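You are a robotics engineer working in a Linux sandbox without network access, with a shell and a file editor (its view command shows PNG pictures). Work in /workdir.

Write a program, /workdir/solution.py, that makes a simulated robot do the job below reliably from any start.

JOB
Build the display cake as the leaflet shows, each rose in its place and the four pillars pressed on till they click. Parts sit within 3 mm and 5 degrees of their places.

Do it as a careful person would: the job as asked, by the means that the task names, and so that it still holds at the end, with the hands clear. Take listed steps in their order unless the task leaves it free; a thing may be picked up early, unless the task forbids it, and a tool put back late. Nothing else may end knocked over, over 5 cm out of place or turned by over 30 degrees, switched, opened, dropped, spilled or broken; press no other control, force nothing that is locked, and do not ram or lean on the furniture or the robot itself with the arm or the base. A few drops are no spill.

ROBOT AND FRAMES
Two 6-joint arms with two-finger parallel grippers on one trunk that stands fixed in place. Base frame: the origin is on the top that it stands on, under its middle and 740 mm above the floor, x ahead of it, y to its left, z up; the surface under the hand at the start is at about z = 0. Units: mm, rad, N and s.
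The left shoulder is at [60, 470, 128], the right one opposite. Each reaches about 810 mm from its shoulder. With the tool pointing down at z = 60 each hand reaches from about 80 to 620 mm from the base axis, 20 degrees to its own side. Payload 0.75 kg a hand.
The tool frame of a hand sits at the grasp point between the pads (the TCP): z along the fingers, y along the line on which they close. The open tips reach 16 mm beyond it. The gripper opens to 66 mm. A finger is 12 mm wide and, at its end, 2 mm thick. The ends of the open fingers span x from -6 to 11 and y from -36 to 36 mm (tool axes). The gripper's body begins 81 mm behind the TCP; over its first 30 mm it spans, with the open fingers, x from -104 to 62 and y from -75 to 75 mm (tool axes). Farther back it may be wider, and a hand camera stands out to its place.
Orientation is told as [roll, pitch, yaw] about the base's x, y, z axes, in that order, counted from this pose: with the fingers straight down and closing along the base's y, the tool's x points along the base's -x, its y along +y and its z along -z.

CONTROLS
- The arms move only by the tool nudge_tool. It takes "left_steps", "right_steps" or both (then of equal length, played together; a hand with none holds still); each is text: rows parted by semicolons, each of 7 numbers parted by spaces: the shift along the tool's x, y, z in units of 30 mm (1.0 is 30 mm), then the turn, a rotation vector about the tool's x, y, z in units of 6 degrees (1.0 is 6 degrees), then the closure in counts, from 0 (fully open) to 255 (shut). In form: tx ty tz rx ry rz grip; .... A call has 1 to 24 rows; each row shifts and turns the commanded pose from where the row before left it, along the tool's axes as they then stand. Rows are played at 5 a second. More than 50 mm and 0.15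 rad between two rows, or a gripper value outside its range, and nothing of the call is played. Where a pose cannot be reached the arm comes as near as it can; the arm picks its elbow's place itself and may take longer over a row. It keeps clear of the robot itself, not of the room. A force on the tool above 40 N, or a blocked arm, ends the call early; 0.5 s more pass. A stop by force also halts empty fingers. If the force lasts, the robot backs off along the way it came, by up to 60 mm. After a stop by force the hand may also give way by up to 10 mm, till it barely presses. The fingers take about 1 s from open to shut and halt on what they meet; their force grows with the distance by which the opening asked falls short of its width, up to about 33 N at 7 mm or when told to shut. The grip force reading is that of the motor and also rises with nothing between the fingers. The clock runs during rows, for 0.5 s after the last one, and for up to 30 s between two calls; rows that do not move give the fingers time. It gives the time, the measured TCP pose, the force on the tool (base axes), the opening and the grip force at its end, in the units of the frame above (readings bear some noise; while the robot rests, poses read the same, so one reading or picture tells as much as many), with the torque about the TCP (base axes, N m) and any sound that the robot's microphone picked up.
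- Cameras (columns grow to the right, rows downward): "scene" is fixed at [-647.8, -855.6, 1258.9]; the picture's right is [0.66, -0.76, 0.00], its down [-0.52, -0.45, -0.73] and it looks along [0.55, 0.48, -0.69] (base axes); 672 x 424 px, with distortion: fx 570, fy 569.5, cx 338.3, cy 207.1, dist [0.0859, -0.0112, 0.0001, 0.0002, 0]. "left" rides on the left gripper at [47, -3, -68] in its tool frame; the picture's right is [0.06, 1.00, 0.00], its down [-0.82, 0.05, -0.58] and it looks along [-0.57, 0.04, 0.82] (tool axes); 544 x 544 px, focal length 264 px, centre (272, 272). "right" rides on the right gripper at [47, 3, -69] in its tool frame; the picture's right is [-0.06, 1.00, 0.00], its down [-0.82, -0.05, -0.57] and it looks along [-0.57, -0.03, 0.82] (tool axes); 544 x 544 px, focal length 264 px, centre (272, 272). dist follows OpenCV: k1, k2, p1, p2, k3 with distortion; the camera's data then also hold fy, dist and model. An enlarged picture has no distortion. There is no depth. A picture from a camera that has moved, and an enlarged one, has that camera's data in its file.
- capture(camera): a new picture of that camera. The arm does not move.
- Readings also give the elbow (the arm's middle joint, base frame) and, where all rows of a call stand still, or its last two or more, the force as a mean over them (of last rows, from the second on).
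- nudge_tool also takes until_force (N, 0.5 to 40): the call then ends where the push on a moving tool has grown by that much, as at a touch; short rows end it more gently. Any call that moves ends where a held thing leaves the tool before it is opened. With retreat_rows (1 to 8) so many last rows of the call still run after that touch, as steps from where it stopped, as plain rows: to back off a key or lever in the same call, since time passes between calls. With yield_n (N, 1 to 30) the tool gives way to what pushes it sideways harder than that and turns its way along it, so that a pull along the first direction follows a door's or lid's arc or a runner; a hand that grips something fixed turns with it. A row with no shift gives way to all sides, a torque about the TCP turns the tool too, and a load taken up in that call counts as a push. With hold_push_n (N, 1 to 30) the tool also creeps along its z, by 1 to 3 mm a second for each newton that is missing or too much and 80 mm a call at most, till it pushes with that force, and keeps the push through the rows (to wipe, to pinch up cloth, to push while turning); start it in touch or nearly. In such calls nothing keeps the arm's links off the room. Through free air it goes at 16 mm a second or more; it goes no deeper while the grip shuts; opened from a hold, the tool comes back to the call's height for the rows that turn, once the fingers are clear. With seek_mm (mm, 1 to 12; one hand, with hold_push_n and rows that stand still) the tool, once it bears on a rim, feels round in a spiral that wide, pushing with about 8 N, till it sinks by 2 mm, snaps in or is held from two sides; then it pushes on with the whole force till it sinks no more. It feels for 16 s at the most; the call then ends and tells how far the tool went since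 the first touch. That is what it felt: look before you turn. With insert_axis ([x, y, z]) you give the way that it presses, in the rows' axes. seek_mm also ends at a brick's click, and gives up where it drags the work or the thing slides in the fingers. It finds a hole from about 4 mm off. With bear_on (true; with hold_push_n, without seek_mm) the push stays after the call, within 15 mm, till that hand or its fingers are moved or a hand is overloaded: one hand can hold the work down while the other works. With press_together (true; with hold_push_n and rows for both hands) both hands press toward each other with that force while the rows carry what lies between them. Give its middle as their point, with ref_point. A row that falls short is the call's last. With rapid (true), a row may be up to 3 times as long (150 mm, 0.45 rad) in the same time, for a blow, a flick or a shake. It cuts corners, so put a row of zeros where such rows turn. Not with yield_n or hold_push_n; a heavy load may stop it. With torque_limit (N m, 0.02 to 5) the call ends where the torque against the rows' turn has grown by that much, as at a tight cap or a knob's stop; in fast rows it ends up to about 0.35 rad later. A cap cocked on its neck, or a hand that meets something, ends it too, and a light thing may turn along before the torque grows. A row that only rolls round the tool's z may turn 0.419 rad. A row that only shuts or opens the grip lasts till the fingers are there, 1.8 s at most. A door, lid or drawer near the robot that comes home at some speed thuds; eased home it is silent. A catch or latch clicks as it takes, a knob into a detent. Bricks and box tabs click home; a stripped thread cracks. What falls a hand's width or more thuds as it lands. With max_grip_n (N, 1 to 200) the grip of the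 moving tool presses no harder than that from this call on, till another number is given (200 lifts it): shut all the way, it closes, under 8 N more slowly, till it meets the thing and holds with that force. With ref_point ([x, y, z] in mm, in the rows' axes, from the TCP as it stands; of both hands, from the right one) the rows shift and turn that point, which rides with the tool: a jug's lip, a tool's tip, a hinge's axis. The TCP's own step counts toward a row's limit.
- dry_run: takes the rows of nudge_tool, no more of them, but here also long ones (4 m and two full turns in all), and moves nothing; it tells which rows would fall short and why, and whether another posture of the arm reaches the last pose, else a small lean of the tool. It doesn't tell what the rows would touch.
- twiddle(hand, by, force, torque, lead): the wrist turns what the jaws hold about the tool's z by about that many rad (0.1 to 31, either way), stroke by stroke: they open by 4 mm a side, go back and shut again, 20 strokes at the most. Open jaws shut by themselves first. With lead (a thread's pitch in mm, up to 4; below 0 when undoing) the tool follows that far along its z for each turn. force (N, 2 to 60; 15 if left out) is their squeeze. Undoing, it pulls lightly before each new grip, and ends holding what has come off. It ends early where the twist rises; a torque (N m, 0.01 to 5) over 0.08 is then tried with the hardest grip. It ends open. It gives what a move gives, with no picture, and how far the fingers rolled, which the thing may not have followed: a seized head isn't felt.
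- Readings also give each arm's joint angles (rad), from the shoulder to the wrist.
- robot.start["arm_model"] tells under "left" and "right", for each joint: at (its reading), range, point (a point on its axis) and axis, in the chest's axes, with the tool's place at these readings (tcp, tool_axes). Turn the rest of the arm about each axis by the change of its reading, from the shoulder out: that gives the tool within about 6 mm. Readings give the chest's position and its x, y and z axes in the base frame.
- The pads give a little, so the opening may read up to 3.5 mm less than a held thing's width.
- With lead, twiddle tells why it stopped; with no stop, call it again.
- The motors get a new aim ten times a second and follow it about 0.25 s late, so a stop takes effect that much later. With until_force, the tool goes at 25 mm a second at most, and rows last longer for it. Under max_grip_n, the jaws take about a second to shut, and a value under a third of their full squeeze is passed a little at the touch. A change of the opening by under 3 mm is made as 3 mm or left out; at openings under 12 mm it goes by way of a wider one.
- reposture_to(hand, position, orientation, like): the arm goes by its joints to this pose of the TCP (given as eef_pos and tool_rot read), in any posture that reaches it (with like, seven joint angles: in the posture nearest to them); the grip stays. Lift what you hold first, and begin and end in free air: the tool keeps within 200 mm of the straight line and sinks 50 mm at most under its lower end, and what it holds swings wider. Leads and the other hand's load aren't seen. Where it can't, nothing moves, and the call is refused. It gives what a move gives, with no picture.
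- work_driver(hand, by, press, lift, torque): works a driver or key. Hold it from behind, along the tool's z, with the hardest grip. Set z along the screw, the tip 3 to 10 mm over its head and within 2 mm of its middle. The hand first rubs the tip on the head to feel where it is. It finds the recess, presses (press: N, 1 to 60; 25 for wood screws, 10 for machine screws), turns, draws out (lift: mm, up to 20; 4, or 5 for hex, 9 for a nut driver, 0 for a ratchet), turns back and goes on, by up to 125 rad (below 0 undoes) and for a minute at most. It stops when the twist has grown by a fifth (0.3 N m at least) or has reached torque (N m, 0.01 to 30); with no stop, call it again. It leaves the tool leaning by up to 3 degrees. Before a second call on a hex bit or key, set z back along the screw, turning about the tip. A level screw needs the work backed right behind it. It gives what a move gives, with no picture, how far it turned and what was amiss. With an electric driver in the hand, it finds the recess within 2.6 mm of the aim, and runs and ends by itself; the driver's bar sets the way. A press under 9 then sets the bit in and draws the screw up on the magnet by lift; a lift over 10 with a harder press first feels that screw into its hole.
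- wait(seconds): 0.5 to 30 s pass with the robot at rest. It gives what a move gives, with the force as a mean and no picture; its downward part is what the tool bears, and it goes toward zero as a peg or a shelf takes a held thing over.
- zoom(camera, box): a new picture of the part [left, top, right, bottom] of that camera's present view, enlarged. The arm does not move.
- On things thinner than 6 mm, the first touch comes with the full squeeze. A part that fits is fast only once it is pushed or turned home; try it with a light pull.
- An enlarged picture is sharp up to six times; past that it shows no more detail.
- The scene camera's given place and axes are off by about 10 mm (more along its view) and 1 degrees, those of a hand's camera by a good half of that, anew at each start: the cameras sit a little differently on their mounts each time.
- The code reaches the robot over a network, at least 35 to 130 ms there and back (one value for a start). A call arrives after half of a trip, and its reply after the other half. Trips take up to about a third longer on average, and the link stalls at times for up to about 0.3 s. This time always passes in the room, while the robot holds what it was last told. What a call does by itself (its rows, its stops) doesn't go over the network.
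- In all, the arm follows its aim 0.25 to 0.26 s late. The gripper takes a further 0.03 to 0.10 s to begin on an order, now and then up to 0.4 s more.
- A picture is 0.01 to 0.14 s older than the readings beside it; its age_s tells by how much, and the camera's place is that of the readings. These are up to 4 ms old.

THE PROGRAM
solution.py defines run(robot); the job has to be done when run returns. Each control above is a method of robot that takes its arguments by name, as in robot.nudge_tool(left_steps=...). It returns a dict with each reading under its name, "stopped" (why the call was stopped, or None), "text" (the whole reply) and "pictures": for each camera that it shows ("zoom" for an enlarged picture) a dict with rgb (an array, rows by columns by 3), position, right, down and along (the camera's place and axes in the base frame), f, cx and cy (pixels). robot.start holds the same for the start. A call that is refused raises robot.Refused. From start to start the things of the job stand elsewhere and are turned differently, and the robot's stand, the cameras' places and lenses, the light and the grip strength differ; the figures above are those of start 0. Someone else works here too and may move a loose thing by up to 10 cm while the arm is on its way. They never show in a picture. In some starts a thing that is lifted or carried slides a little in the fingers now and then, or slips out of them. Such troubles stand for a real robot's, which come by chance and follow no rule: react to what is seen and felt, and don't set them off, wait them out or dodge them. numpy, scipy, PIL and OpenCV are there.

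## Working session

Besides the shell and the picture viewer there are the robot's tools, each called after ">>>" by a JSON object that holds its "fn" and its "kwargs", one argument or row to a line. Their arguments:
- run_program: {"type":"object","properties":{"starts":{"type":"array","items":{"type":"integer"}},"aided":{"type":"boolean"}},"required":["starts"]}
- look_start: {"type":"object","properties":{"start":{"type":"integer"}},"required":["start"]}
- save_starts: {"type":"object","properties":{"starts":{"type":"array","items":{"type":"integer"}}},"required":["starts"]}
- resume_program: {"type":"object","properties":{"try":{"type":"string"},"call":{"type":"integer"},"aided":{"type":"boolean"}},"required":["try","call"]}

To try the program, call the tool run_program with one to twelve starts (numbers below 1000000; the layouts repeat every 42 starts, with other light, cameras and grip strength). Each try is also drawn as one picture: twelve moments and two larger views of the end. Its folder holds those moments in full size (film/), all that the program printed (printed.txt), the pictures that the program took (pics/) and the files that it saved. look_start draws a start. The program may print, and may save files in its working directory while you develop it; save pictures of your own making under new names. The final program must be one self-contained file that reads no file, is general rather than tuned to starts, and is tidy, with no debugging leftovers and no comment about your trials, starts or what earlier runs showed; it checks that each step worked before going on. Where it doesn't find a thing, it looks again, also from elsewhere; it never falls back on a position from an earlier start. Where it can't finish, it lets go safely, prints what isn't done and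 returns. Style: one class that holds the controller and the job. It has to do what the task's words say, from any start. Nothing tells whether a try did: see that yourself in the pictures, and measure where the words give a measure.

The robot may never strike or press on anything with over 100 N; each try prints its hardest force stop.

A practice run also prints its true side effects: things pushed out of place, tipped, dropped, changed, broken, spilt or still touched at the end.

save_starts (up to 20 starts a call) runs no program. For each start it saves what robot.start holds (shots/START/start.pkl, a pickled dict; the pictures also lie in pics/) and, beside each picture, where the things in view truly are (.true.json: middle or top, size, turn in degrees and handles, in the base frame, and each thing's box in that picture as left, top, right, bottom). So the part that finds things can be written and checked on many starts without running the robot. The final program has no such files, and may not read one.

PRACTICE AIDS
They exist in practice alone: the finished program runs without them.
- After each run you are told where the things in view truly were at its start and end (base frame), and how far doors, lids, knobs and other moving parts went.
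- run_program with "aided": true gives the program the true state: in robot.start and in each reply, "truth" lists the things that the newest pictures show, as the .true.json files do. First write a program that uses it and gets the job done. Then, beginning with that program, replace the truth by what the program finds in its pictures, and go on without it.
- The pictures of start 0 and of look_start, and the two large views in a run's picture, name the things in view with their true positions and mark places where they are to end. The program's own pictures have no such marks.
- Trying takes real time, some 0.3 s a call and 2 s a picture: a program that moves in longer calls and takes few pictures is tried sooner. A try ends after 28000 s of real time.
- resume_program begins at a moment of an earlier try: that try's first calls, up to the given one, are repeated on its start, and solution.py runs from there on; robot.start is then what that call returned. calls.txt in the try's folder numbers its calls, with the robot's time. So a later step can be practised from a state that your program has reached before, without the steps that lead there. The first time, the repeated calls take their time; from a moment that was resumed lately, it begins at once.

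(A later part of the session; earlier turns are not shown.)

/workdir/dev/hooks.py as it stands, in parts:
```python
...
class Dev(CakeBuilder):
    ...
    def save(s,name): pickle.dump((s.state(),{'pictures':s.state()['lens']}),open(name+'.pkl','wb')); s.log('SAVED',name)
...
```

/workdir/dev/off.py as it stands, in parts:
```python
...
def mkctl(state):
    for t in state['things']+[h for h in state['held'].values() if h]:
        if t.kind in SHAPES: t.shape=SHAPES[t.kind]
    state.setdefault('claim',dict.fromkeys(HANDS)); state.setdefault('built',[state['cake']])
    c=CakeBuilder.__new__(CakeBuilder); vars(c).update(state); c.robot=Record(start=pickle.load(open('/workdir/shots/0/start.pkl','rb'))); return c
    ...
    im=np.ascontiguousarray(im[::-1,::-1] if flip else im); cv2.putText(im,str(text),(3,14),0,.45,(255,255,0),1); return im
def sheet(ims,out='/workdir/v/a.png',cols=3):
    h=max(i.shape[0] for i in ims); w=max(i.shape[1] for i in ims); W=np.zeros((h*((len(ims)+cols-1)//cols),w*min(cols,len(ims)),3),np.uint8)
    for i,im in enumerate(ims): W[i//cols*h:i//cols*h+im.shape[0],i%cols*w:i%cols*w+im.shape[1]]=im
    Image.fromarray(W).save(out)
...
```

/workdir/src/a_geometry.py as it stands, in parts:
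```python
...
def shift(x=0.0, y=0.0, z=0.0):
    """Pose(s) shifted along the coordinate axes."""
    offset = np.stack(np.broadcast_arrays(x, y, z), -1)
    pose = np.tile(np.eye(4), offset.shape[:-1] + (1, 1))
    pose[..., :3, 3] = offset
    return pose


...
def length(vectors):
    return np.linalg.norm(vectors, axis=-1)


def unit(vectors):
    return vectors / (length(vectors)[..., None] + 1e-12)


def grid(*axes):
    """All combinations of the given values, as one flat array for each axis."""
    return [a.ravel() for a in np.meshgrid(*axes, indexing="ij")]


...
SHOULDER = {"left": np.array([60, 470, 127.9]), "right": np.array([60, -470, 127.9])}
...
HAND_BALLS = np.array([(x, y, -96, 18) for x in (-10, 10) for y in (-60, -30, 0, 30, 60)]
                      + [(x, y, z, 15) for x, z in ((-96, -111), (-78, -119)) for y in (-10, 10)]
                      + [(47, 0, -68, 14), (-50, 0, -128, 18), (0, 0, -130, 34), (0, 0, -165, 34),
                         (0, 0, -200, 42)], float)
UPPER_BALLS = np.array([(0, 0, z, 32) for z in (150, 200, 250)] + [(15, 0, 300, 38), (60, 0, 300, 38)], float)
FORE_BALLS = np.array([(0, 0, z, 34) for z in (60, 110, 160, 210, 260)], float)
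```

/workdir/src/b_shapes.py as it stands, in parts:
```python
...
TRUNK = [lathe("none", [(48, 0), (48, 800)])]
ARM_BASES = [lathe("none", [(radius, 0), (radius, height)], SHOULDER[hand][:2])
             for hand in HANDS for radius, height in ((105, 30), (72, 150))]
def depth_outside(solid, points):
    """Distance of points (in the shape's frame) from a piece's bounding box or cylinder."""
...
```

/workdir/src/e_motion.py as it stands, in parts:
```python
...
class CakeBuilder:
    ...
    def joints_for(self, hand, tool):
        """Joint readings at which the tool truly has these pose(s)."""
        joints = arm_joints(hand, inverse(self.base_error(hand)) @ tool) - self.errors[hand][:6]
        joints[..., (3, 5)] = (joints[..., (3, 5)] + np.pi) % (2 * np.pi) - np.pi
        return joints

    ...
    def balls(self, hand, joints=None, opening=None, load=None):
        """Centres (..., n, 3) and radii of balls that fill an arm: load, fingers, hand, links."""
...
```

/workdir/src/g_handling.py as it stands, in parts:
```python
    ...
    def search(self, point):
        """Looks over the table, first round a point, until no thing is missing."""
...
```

```bash
cd /workdir && cat > dev/t22.py <<'E'
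exec(open('/workdir/dev/off.py').read())
import re
D=pickle.load(open('/workdir/runs/015_start0/dry.pkl','rb'))
c=mkctl(pickle.load(open('/workdir/runs/015_start0/end.pkl','rb'))[0]); hand='left'
B=[];F=[]
for mode,up,tool,t in D:
    if 'every row' in t: F.append(tool)
    elif "meet the robot's body" in t and 'short: row 7 ' in t:
        d=float(re.search(r'short by ([\d.]+)',t).group(1)); B.append(shift(*(unit(up[:3,3]-tool[:3,3])*d))@tool)
def info(T):
    q=c.joints_for(hand,np.array(T)); cen,rad=c.balls(hand,q); g=[]
    for sh in (TRUNK[0],ARM_BASES[0],ARM_BASES[1]): g.append(depth_outside(sh,cen)-rad)
    links = len(FORE_BALLS) + len(UPPER_BALLS)
    own=(length(cen[:, :-links - 3, None] - cen[:, None, -links:])- rad[:-links - 3, None] - rad[-links:]).min(2)+8
    return np.stack([x.min(1) for x in g+[own]],1),np.stack([x.argmin(1) for x in g+[own]],1),q
if __name__=='__main__':
  g,a,q=info(B); gf,af,qf=info(F)
  for k in range(4):
    m=g.argmin(1)==k; mf=gf.argmin(1)==k
    print(k,m.sum(),'boundary pct',np.percentile(g[m,k],[0,10,50,90,100]) if m.any() else None,'free',mf.sum(),np.percentile(gf[mf,k],[0,10,50]) if mf.any() else None)
    for b in sorted(set(np.maximum(a[m,k],43))): print('    ball',b,(HAND_BALLS[b-44] if 44<=b<44+len(HAND_BALLS) else ''),np.sort(g[m&(np.maximum(a[:,k],43)==b),k]).round(0)[::2])
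E
python dev/t22.py
```

```text
0 6 boundary pct [-0.23  0.07  4.61  9.62 11.91] free 55 [-1.    8.45 21.  ]
    ball 43  [-0.  2.  7.]
1 75 boundary pct [ 5.28 10.9  20.72 27.83 33.49] free 45 [ 6.01 10.32 20.35]
    ball 43  [ 5.  6.  9. 11. 11. 12. 14. 14. 15. 15. 16. 17. 17. 17. 17. 18. 19. 20. 20. 21. 21. 22. 23. 24. 24. 24. 24. 25. 25. 25. 26. 26. 27. 28. 28. 29. 31. 33.]
2 99 boundary pct [-10.46   7.98  17.26  27.43  33.78] free 66 [-9.58  1.77 21.67]
    ball 44 [-10. -60. -96.  18.] [ 6. 12. 12. 14. 14. 16. 21. 22. 30.]
    ball 48 [-10.  60. -96.  18.] [ 6.  7.  8. 12. 16. 17. 19. 20. 20. 22. 26. 30.]
    ball 49 [ 10. -60. -96.  18.] [-1. 14. 15. 17. 17. 19. 20. 20. 21. 25. 29.]
    ball 53 [ 10.  60. -96.  18.] [ 4.  7. 12. 12. 14. 15. 15. 16. 17. 19. 20. 20. 20. 22. 25. 31.]
    ball 55 [ -96.   10. -111.   15.] [-10.  17.]
    ball 58 [ 47.   0. -68.  14.] [10.]
3 0 boundary pct None free 70 [17.27 22.84 48.67]
```

```bash
cd /workdir && cat > dev/t23.py <<'E'
exec(open('/workdir/dev/t22.py').read().split("if __name__")[0])
import matplotlib; matplotlib.use('Agg'); import matplotlib.pyplot as plt
fig,ax=plt.subplots(2,2,figsize=(15,13))
for T,col in ((F,'g'),(B,'r')):
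    g,a,q=info(T); cen,rad=c.balls(hand,q)
    for i in range(len(T)):
        k=g[i].argmin()
        if k in (1,2) and g[i,k]<35:
            p=cen[i,a[i,k]]-np.r_[SHOULDER[hand][:2],0]; r=length(p[:2])-rad[a[i,k]]
            ax[0,k-1].plot(r,p[2],col+'.'); ax[1,k-1].plot(*(unit(p[:2])*r),col+'.')
for x in ax.ravel(): x.set_aspect('equal'); x.grid()
plt.savefig('/workdir/v/a.png',dpi=70)
E
python dev/t23.py || python -c "import matplotlib"
```

```text
Traceback (most recent call last):
  File "/workdir/dev/t23.py", line 2, in <module>
    import matplotlib; matplotlib.use('Agg'); import matplotlib.pyplot as plt
    ^^^^^^^^^^^^^^^^^
ModuleNotFoundError: No module named 'matplotlib'
Traceback (most recent call last):
  File "<string>", line 1, in <module>
    import matplotlib
ModuleNotFoundError: No module named 'matplotlib'
```

```bash
cd /workdir && cat > dev/t23.py <<'E'
exec(open('/workdir/dev/t22.py').read().split("if __name__")[0])
im=np.full((800,1200,3),255,np.uint8)
for x in range(0,1200,50): cv2.line(im,(x,0),(x,800),(225,225,225)); cv2.line(im,(0,x),(1200,x),(225,225,225))
for T,col in ((F,(0,170,0)),(B,(255,0,0))):
    g,a,q=info(T); cen,rad=c.balls(hand,q)
    for i in range(len(T)):
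        k=g[i].argmin()
        if k in (1,2) and g[i,k]<35:
            p=cen[i,a[i,k]]-np.r_[SHOULDER[hand][:2],0]; r=length(p[:2])-rad[a[i,k]]; xy=unit(p[:2])*r
            cv2.circle(im,(int(r*2.5),int(750-p[2]*2.5)),3,col,-1 if k==1 else 1)
            cv2.circle(im,(int(800+xy[0]*2.5),int(400-xy[1]*2.5)),3,col,-1 if k==1 else 1)
Image.fromarray(im).save('/workdir/v/a.png')
E
python dev/t23.py
```

```text
(no output)
```

View /workdir/v/a.png

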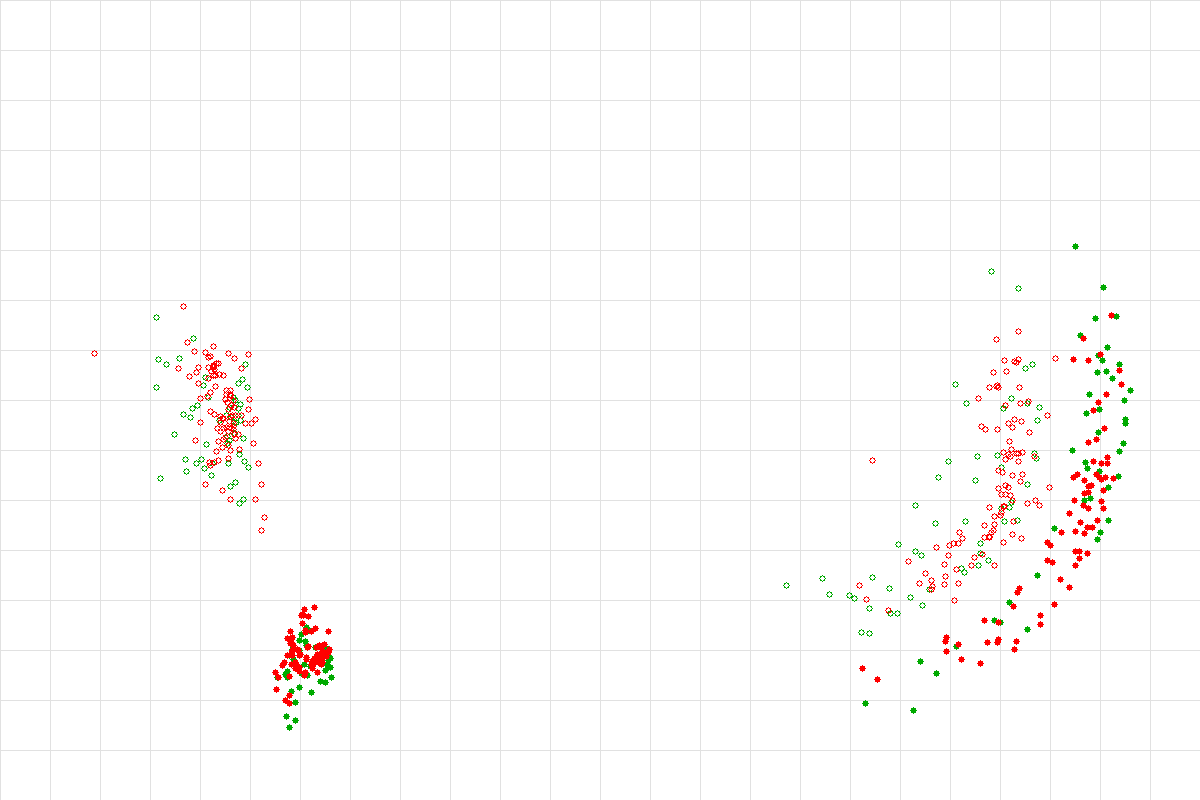

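```bash
cd /workdir; wc -l src/*.py dev/hooks.py; cat src/a_geometry.py src/b_shapes.py
```

```text
  147 src/a_geometry.py
  176 src/b_shapes.py
  176 src/c_vision.py
  221 src/d_finding.py
  328 src/e_motion.py
  132 src/f_survey.py
  241 src/g_handling.py
   40 src/h_job.py
   84 dev/hooks.py
 1545 total
"""Builds the display cake with two arms, guided by the two hand cameras.

The arms are first calibrated on the bottom tier. Every part is then found by
fitting its outline to pictures, picked up, measured again in the hand, put in
its place and checked there. Lengths are in mm and poses are 4x4 matrices.
"""
import itertools
from types import SimpleNamespace as Record

import cv2
import numpy as np
from scipy import ndimage
from scipy.optimize import least_squares
from scipy.sparse.csgraph import dijkstra
from scipy.spatial.distance import cdist
from scipy.spatial.transform import Rotation

# ------------------------------------------------------------------ geometry

X, Y, Z = 0, 1, 2
DEG = np.pi / 180
DOWN = np.diag([-1.0, 1.0, -1.0, 1.0])


def turn(axis, angle):
    """Pose(s) turned about a coordinate axis."""
    angle = np.asarray(angle, float)
    pose = np.tile(np.eye(4), angle.shape + (1, 1))
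    i, j = (axis + 1) % 3, (axis + 2) % 3
    pose[..., i, i] = pose[..., j, j] = np.cos(angle)
    pose[..., j, i] = np.sin(angle)
    pose[..., i, j] = -np.sin(angle)
    return pose


def shift(x=0.0, y=0.0, z=0.0):
    """Pose(s) shifted along the coordinate axes."""
    offset = np.stack(np.broadcast_arrays(x, y, z), -1)
    pose = np.tile(np.eye(4), offset.shape[:-1] + (1, 1))
    pose[..., :3, 3] = offset
    return pose


def twist(step):
    """Pose from a shift and a rotation vector."""
    pose = np.eye(4)
    pose[:3, :3] = cv2.Rodrigues(np.array(step[3:6], float))[0]
    pose[:3, 3] = step[:3]
    return pose


def untwist(pose):
    """Shift and rotation vector of pose(s)."""
    rotation = Rotation.from_matrix(pose[..., :3, :3]).as_rotvec()
    return np.concatenate([pose[..., :3, 3], rotation], -1)


def inverse(pose):
    return np.linalg.inv(pose)


def carry(pose, points):
    """Points (n, 3) given in the frame(s) of pose, in the outer frame."""
    return np.asarray(points, float) @ np.swapaxes(pose[..., :3, :3], -1, -2) + pose[..., None, :3, 3]


def length(vectors):
    return np.linalg.norm(vectors, axis=-1)


def unit(vectors):
    return vectors / (length(vectors)[..., None] + 1e-12)


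def grid(*axes):
    """All combinations of the given values, as one flat array for each axis."""
    return [a.ravel() for a in np.meshgrid(*axes, indexing="ij")]


def among(item, items):
    return any(item is other for other in items)


def between(first, last, count):
    """Poses on the straight way from first to last, without first."""
    step = untwist(inverse(first) @ last)
    return np.array([first @ twist(step * t) for t in np.arange(1, count + 1) / count])


# ---------------------------------------------------------------------- arms

HANDS = ("left", "right")
OTHER = {"left": "right", "right": "left"}
SIDE = {"left": -1.0, "right": 1.0}
SHOULDER = {"left": np.array([60, 470, 127.9]), "right": np.array([60, -470, 127.9])}
ELBOW, FOREARM, HAND_LENGTH = (59.55, 0.0, 300.0), 300.0, 199.7
JOINT_LOW = np.array([-1.2, -1.5, 0.55, -2.9, 0.18, -2.95])
JOINT_HIGH = np.array([1.31, 1.15, 2.8, 2.9, 2.1, 2.95])
JOINT_FRICTION = np.array([3.0, 9.0, 7.0, 2.0, 3.5, 2.0]) * 1e-3
JOINT_WEIGHT = np.array([1.0, 1.0, 0.8, 0.3, 0.4, 0.2])
POSTURE_WEIGHT = np.array([2.0, 1.5, 1.0, 0.8, 1.0, 0.6])
# How large an arm's errors may be: six joint offsets, shift and tilt of its
# base, shift and turn of its camera.
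ERROR_SPREAD = np.array([0.05] * 6 + [3.0] * 3 + [0.007] * 2 + [4.0] * 3 + [0.01] * 3)
CALIBRATION_VIEWS = 10
FULL_OPENING = 66.0
FAR = 30.0


def arm_links(hand, joints):
    """Poses of the upper arm, the forearm and the tool for joint angles (..., 6)."""
    side, q = SIDE[hand], np.moveaxis(joints, -1, 0)
    upper = shift(*SHOULDER[hand]) @ turn(Z, side * q[0]) @ turn(Y, q[1])
    fore = upper @ shift(*ELBOW) @ turn(Y, q[2])
    wrist = fore @ shift(z=FOREARM) @ turn(Z, side * q[3]) @ turn(Y, q[4]) @ turn(Z, side * q[5])
    return upper, fore, wrist @ shift(z=HAND_LENGTH)


def arm_joints(hand, tool):
    """Joint angles, elbow up, for tool pose(s); an arm that falls short is stretched."""
    side, upper, kink = SIDE[hand], np.hypot(ELBOW[0], ELBOW[2]), np.arctan2(ELBOW[0], ELBOW[2])
    wrist = tool[..., :3, 3] - HAND_LENGTH * tool[..., :3, Z] - SHOULDER[hand]
    swing = np.arctan2(wrist[..., Y], wrist[..., X])
    bend = np.arccos(np.clip((length(wrist) ** 2 - upper ** 2 - FOREARM ** 2) / (2 * upper * FOREARM), -1, 1))
    lean = (np.arctan2(length(wrist[..., :2]), wrist[..., Z])
            - np.arctan2(FOREARM * np.sin(bend), upper + FOREARM * np.cos(bend)))
    m = turn(Y, -lean - bend) @ turn(Z, -swing) @ tool
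    return np.stack([side * swing, lean - kink, bend + kink, side * np.arctan2(m[..., 1, 2], m[..., 0, 2]),
                     np.arccos(np.clip(m[..., 2, 2], -1, 1)), side * np.arctan2(m[..., 2, 1], -m[..., 2, 0])], -1)


def finger_balls(opening):
    """Balls (x, y, z, radius) that fill the two fingers, in the tool frame."""
    depth, across, side = grid([1.5, 6, 11, 17, 24, 32, 42, 53, 65, 77, 88], (-1, 1), (-1, 1))
    radius = np.clip(1 + 0.14 * depth, 1.5, 10)
    half_width = np.minimum(6 + 0.316 * depth, 30)
    return np.stack([across * (half_width - radius), side * (opening / 2 + 0.09 * depth + radius),
                     16 - depth, radius], 1)


HAND_BALLS = np.array([(x, y, -96, 18) for x in (-10, 10) for y in (-60, -30, 0, 30, 60)]
                      + [(x, y, z, 15) for x, z in ((-96, -111), (-78, -119)) for y in (-10, 10)]
                      + [(47, 0, -68, 14), (-50, 0, -128, 18), (0, 0, -130, 34), (0, 0, -165, 34),
                         (0, 0, -200, 42)], float)
UPPER_BALLS = np.array([(0, 0, z, 32) for z in (150, 200, 250)] + [(15, 0, 300, 38), (60, 0, 300, 38)], float)
FORE_BALLS = np.array([(0, 0, z, 34) for z in (60, 110, 160, 210, 260)], float)

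# -------------------------------------------------------------------- shapes
# A shape is a list of convex pieces of one colour each. Its frame has the
# origin under its middle and z up, as the thing stands in the finished cake.


def piece(colour, points, is_round=False, slack=0.0):
    """A convex piece; slack is how far (mm) the real outline strays from it."""
    points = np.asarray(points, float)
    low, high = points.min(0), points.max(0)
    return Record(colour=colour, points=points, middle=(low + high) / 2, half=(high - low) / 2,
                  is_round=is_round, slack=slack)


def lathe(colour, profile, at=(0.0, 0.0), slack=0.0):
    """A round piece from its profile of (radius, height) pairs."""
    angle = np.arange(64) * 2 * np.pi / 64
    rings = [np.stack([at[0] + r * np.cos(angle), at[1] + r * np.sin(angle), z + 0 * angle], 1) for r, z in profile]
    return piece(colour, np.vstack(rings), True, slack)


def box(colour, xs, ys, zs):
    return piece(colour, list(itertools.product(xs, ys, zs)))


def rose_shape(colour, size):
    """A rose: stem, calyx and head, the last two scaled to its size."""
    def scaled(profile):
        return [(r * size, STEM + z * size) for r, z in profile]
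    return [lathe("white", [(2.2, 0), (4.0, 3.1), (4.0, STEM)]),
            lathe("green", scaled([(10.8, 0), (16, 3.25)]), slack=0.1),
            lathe(colour, scaled([(12.9, 3.25), (20.7, 19.7), (14, 24.7), (5, 27)]), slack=1.3)]


def heart_half(side):
    lobe = [(11.1 + 11.25 * np.cos(a), 50.4 + 11.25 * np.sin(a)) for a in np.arange(-50, 161, 15) * DEG]
    return piece("gold", [(x, side * y, z) for y, z in [(0, 22.5), (0, 50), *lobe] for x in (-6, 6)], slack=0.2)


def finger_shape(opening):
    """The two fingers, in the tool frame."""
    sections = ((17, 6.5, 0, 2), (-60, 30, 7, 26), (-76, 30, 8, 28))
    return [piece("none", [(x, side * (opening / 2 + out), z) for z, half, *outs in sections
                           for x in (-half, half) for out in outs]) for side in (-1, 1)]


STEM = 16.0
TIER_TOP, PLATE_TOP, PLATE_RADIUS, SOCKET_RING = 82.0, 86.0, 67.95, 87.0
PILLAR_HEIGHT, PIN, UPPER_PLATE, TOP_TIER, PLUG = 75.0, 8.0, 4.0, 48.0, 11.0
PEGS = [(x, y) for x in (36.0, -36.0) for y in (36.0, -36.0)]
SOCKETS = [(-SOCKET_RING * np.cos(a * DEG), SOCKET_RING * np.sin(a * DEG)) for a in (38, 0, -38)]
SMALL_ROSES = ("pink rose", "yellow rose", "white rose")

SHAPES = {
    "bottom tier": [lathe("board", [(124.75, 11.1)], slack=0.4),
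                    lathe("none", [(114, 12), (114, 23)]),
                    lathe("brown", [(105.05, 23), (105.05, 78.7), (104.6, 80.3), (103.5, 81.4), (101.9, 81.8)]),
                    lathe("white", [(PLATE_RADIUS, PLATE_TOP)]),
                    lathe("hole", [(4.45, PLATE_TOP + 0.01)])]
    + [lathe("white", [(7.6, TIER_TOP + 0.75)], at) for at in SOCKETS]
    + [lathe("pearl", [(3.95, PLATE_TOP), (3.95, 96), (2.9, 98)], at, slack=0.1) for at in PEGS],
    "red rose": rose_shape("red", 1.0),
    **{kind: rose_shape(kind.split()[0], 0.75) for kind in SMALL_ROSES},
    "pillar": [lathe("white", [(12.5, 0), (12.5, 5), (9, 10.9)]),
               lathe("white", [(9, 10.9), (7.5, 63.8)], slack=0.1),
               lathe("white", [(7.5, 63.8), (11, 69.8), (11, PILLAR_HEIGHT)])],
    "upper plate": [lathe("white", [(66.7, PIN), (66.7, PIN + UPPER_PLATE)], slack=0.8),
                    lathe("pearl", [(14.25, PIN + UPPER_PLATE), (14.25, 31), (12.6, 34)], slack=0.1)]
    + [lathe("white", [(2.5, 0), (4, 2), (4, PIN)], at) for at in PEGS],
    "top tier": [lathe("pearl", [(50.6, 0), (52.7, 0.9), (53.6, 3), (52.7, 5.1), (50.6, 6)], slack=0.5),
                 lathe("brown", [(50, 6), (50, 18.2)], slack=0.2),
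                 lathe("gold", [(50.4, 18.2), (50.4, 30.3)]),
                 lathe("brown", [(50, 30.3), (50, 44.3), (48.9, 46.9), (46.3, TOP_TIER)]),
                 lathe("hole", [(15, TOP_TIER + 0.01)], slack=0.5)],
    "topper": [lathe("gold", [(13.3, 0), (14.6, 2), (14.6, PLUG)]),
               lathe("gold", [(20.9, PLUG), (20.9, 13.7), (19.9, 14.7)]),
               lathe("gold", [(5.5, 14.7), (3.5, 26)]), heart_half(1), heart_half(-1)],
    "block": [box("wood", (-28, 28), (-120, 120), (0, 24))],
    "leaflet": [box("white", (0, 1), (-210, 210), (4, 297)),
                piece("none", [(x, y, z) for x, z in ((1, 4), (1, 297), (240, 122)) for y in (-212, 212)])],
}

LEAFLET_LEAN = 27 * DEG

# The loose things: how many there are, their main colour, the tilts (degrees)
# at which they can rest, the usual one first, and the turn about their axis after which they look alike.
LOOSE = {
    "block": Record(count=1, colour="wood", tilts=(0,), period=180),
    "upper plate": Record(count=1, colour="white", tilts=(0,), period=0),
    "top tier": Record(count=1, colour="brown", tilts=(0,), period=0),
    "topper": Record(count=1, colour="gold", tilts=(0,), period=180),
    "pillar": Record(count=4, colour="white", tilts=(91, 0, 180), period=0),
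    "red rose": Record(count=1, colour="red", tilts=(90, 180, 138, 55, 0), period=0),
    **{kind: Record(count=1, colour=kind.split()[0], tilts=(0, 55, 90, 138, 180), period=0) for kind in SMALL_ROSES},
}
TRUNK = [lathe("none", [(48, 0), (48, 800)])]
ARM_BASES = [lathe("none", [(radius, 0), (radius, height)], SHOULDER[hand][:2])
             for hand in HANDS for radius, height in ((105, 30), (72, 150))]


def depth_outside(solid, points):
    """Distance of points (in the shape's frame) from a piece's bounding box or cylinder."""
    offset = abs(points - solid.middle)
    over = offset - solid.half
    if solid.is_round:
        over = np.stack([length(offset[..., :2]) - solid.half[X], over[..., Z]], -1)
    return length(np.maximum(over, 0)) + np.minimum(over.max(-1), 0)


def shape_balls(shape):
    """Small balls on a shape's corners, to check it for collisions while it is carried."""
    points = np.vstack([p.points[::4 if p.half[X] > 30 else 8 if p.is_round else 1] for p in shape])
    return np.c_[points, np.zeros(len(points))]


def corners(shape):
    return np.vstack([p.points for p in shape])


def middle_of(shape, pose):
    points = corners(shape)
    return carry(pose, [(points.min(0) + points.max(0)) / 2])[0]


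def span_of(shape):
    return np.ptp(corners(shape), axis=0).max()


def resting(kind, tilt):
    """Poses in which a thing rests at a tilt on a level surface, with its middle over the origin."""
    shape, pose = SHAPES[kind], turn(Y, tilt * DEG)
    pose = shift(-middle_of(shape, pose)[X], 0, -carry(pose, corners(shape))[:, Z].min()) @ pose
    return turn(Z, np.arange(0, 360 if tilt % 180 else LOOSE[kind].period or 1, 20) * DEG) @ pose


def thing(kind, pose, shape=None):
    return Record(kind=kind, pose=pose, shape=shape or SHAPES[kind])


def merged(things, frame):
    """Things as one shape in a frame."""
    return [piece(p.colour, carry(inverse(frame) @ item.pose, p.points), p.is_round, p.slack)
            for item in things for p in item.shape]


# --------------------------------------------------------------------- grips


def grips(width, heights, leans, backs, spins=range(0, 360, 15), aside=0.0, is_final=True):
    """Ways to hold a part. Each has one tool pose (in the part's frame) for each spin about its axis.

    The fingers cross the part's axis at a height, leaning from it with the camera
    on the lower side, and drawn back by some mm. Final grips leave it free to be fitted.
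    """
    spun = turn(Z, np.array(spins) * DEG)
    return [Record(width=width, is_final=is_final, cost=0.25 * (heights.index(height) + leans.index(lean)),
                   tools=spun @ shift(0, aside, height) @ turn(Y, -lean * DEG) @ DOWN @ shift(z=-back))
            for height, lean, back in itertools.product(heights, leans, backs)]


FINGER_ROOM, LIFT, HOVER = 8.0, 45.0, 28.0
TURNING = (90, 65, 115, 135, -90, -65, -115, -135, 180, 0)

# For each part: how deep it goes into its seat, how hard it is squeezed and pressed home, and its grips.
HANDLING = {
    "red rose": Record(rest=90, depth=STEM, squeeze=6, press=3, grips=grips(37, (31,), (50, 45, 55, 40, 30, 20), (6,))
                       + grips(37, (29,), TURNING, (6,), is_final=False)),
    **{kind: Record(rest=90, depth=STEM, squeeze=6, press=3, grips=grips(28, (30,), (40, 45, 30, 50, 20), (7,))
                    + grips(28, (26,), TURNING, (8,), is_final=False)) for kind in SMALL_ROSES},
    "pillar": Record(rest=91, depth=12, squeeze=200, press=28, grips=grips(17, (43, 36), (50, 55, 45, 60, 40), (10,))
                     + grips(17, (36,), TURNING[:-2], (10,), is_final=False)),
    "upper plate": Record(rest=0, depth=PIN, squeeze=20, press=6, grips=grips(28.5, (27,), (25, 35, 15, 45), (6,))),
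    "top tier": Record(rest=0, depth=22, squeeze=6, press=3, grips=grips(40, (TOP_TIER,), (15, 25, 35), (5,), aside=30.5)
                       + grips(40, (TOP_TIER,), (15, 25, 35), (5,), aside=-30.5)),
    "topper": Record(rest=0, depth=PLUG, squeeze=15, press=4, grips=grips(12, (45,), (45, 55, 35, 65, 25), (6,), (90, 270))
                     + grips(12, (45,), (0, -25, -45), (6,), (90, 270), is_final=False)),
}
```

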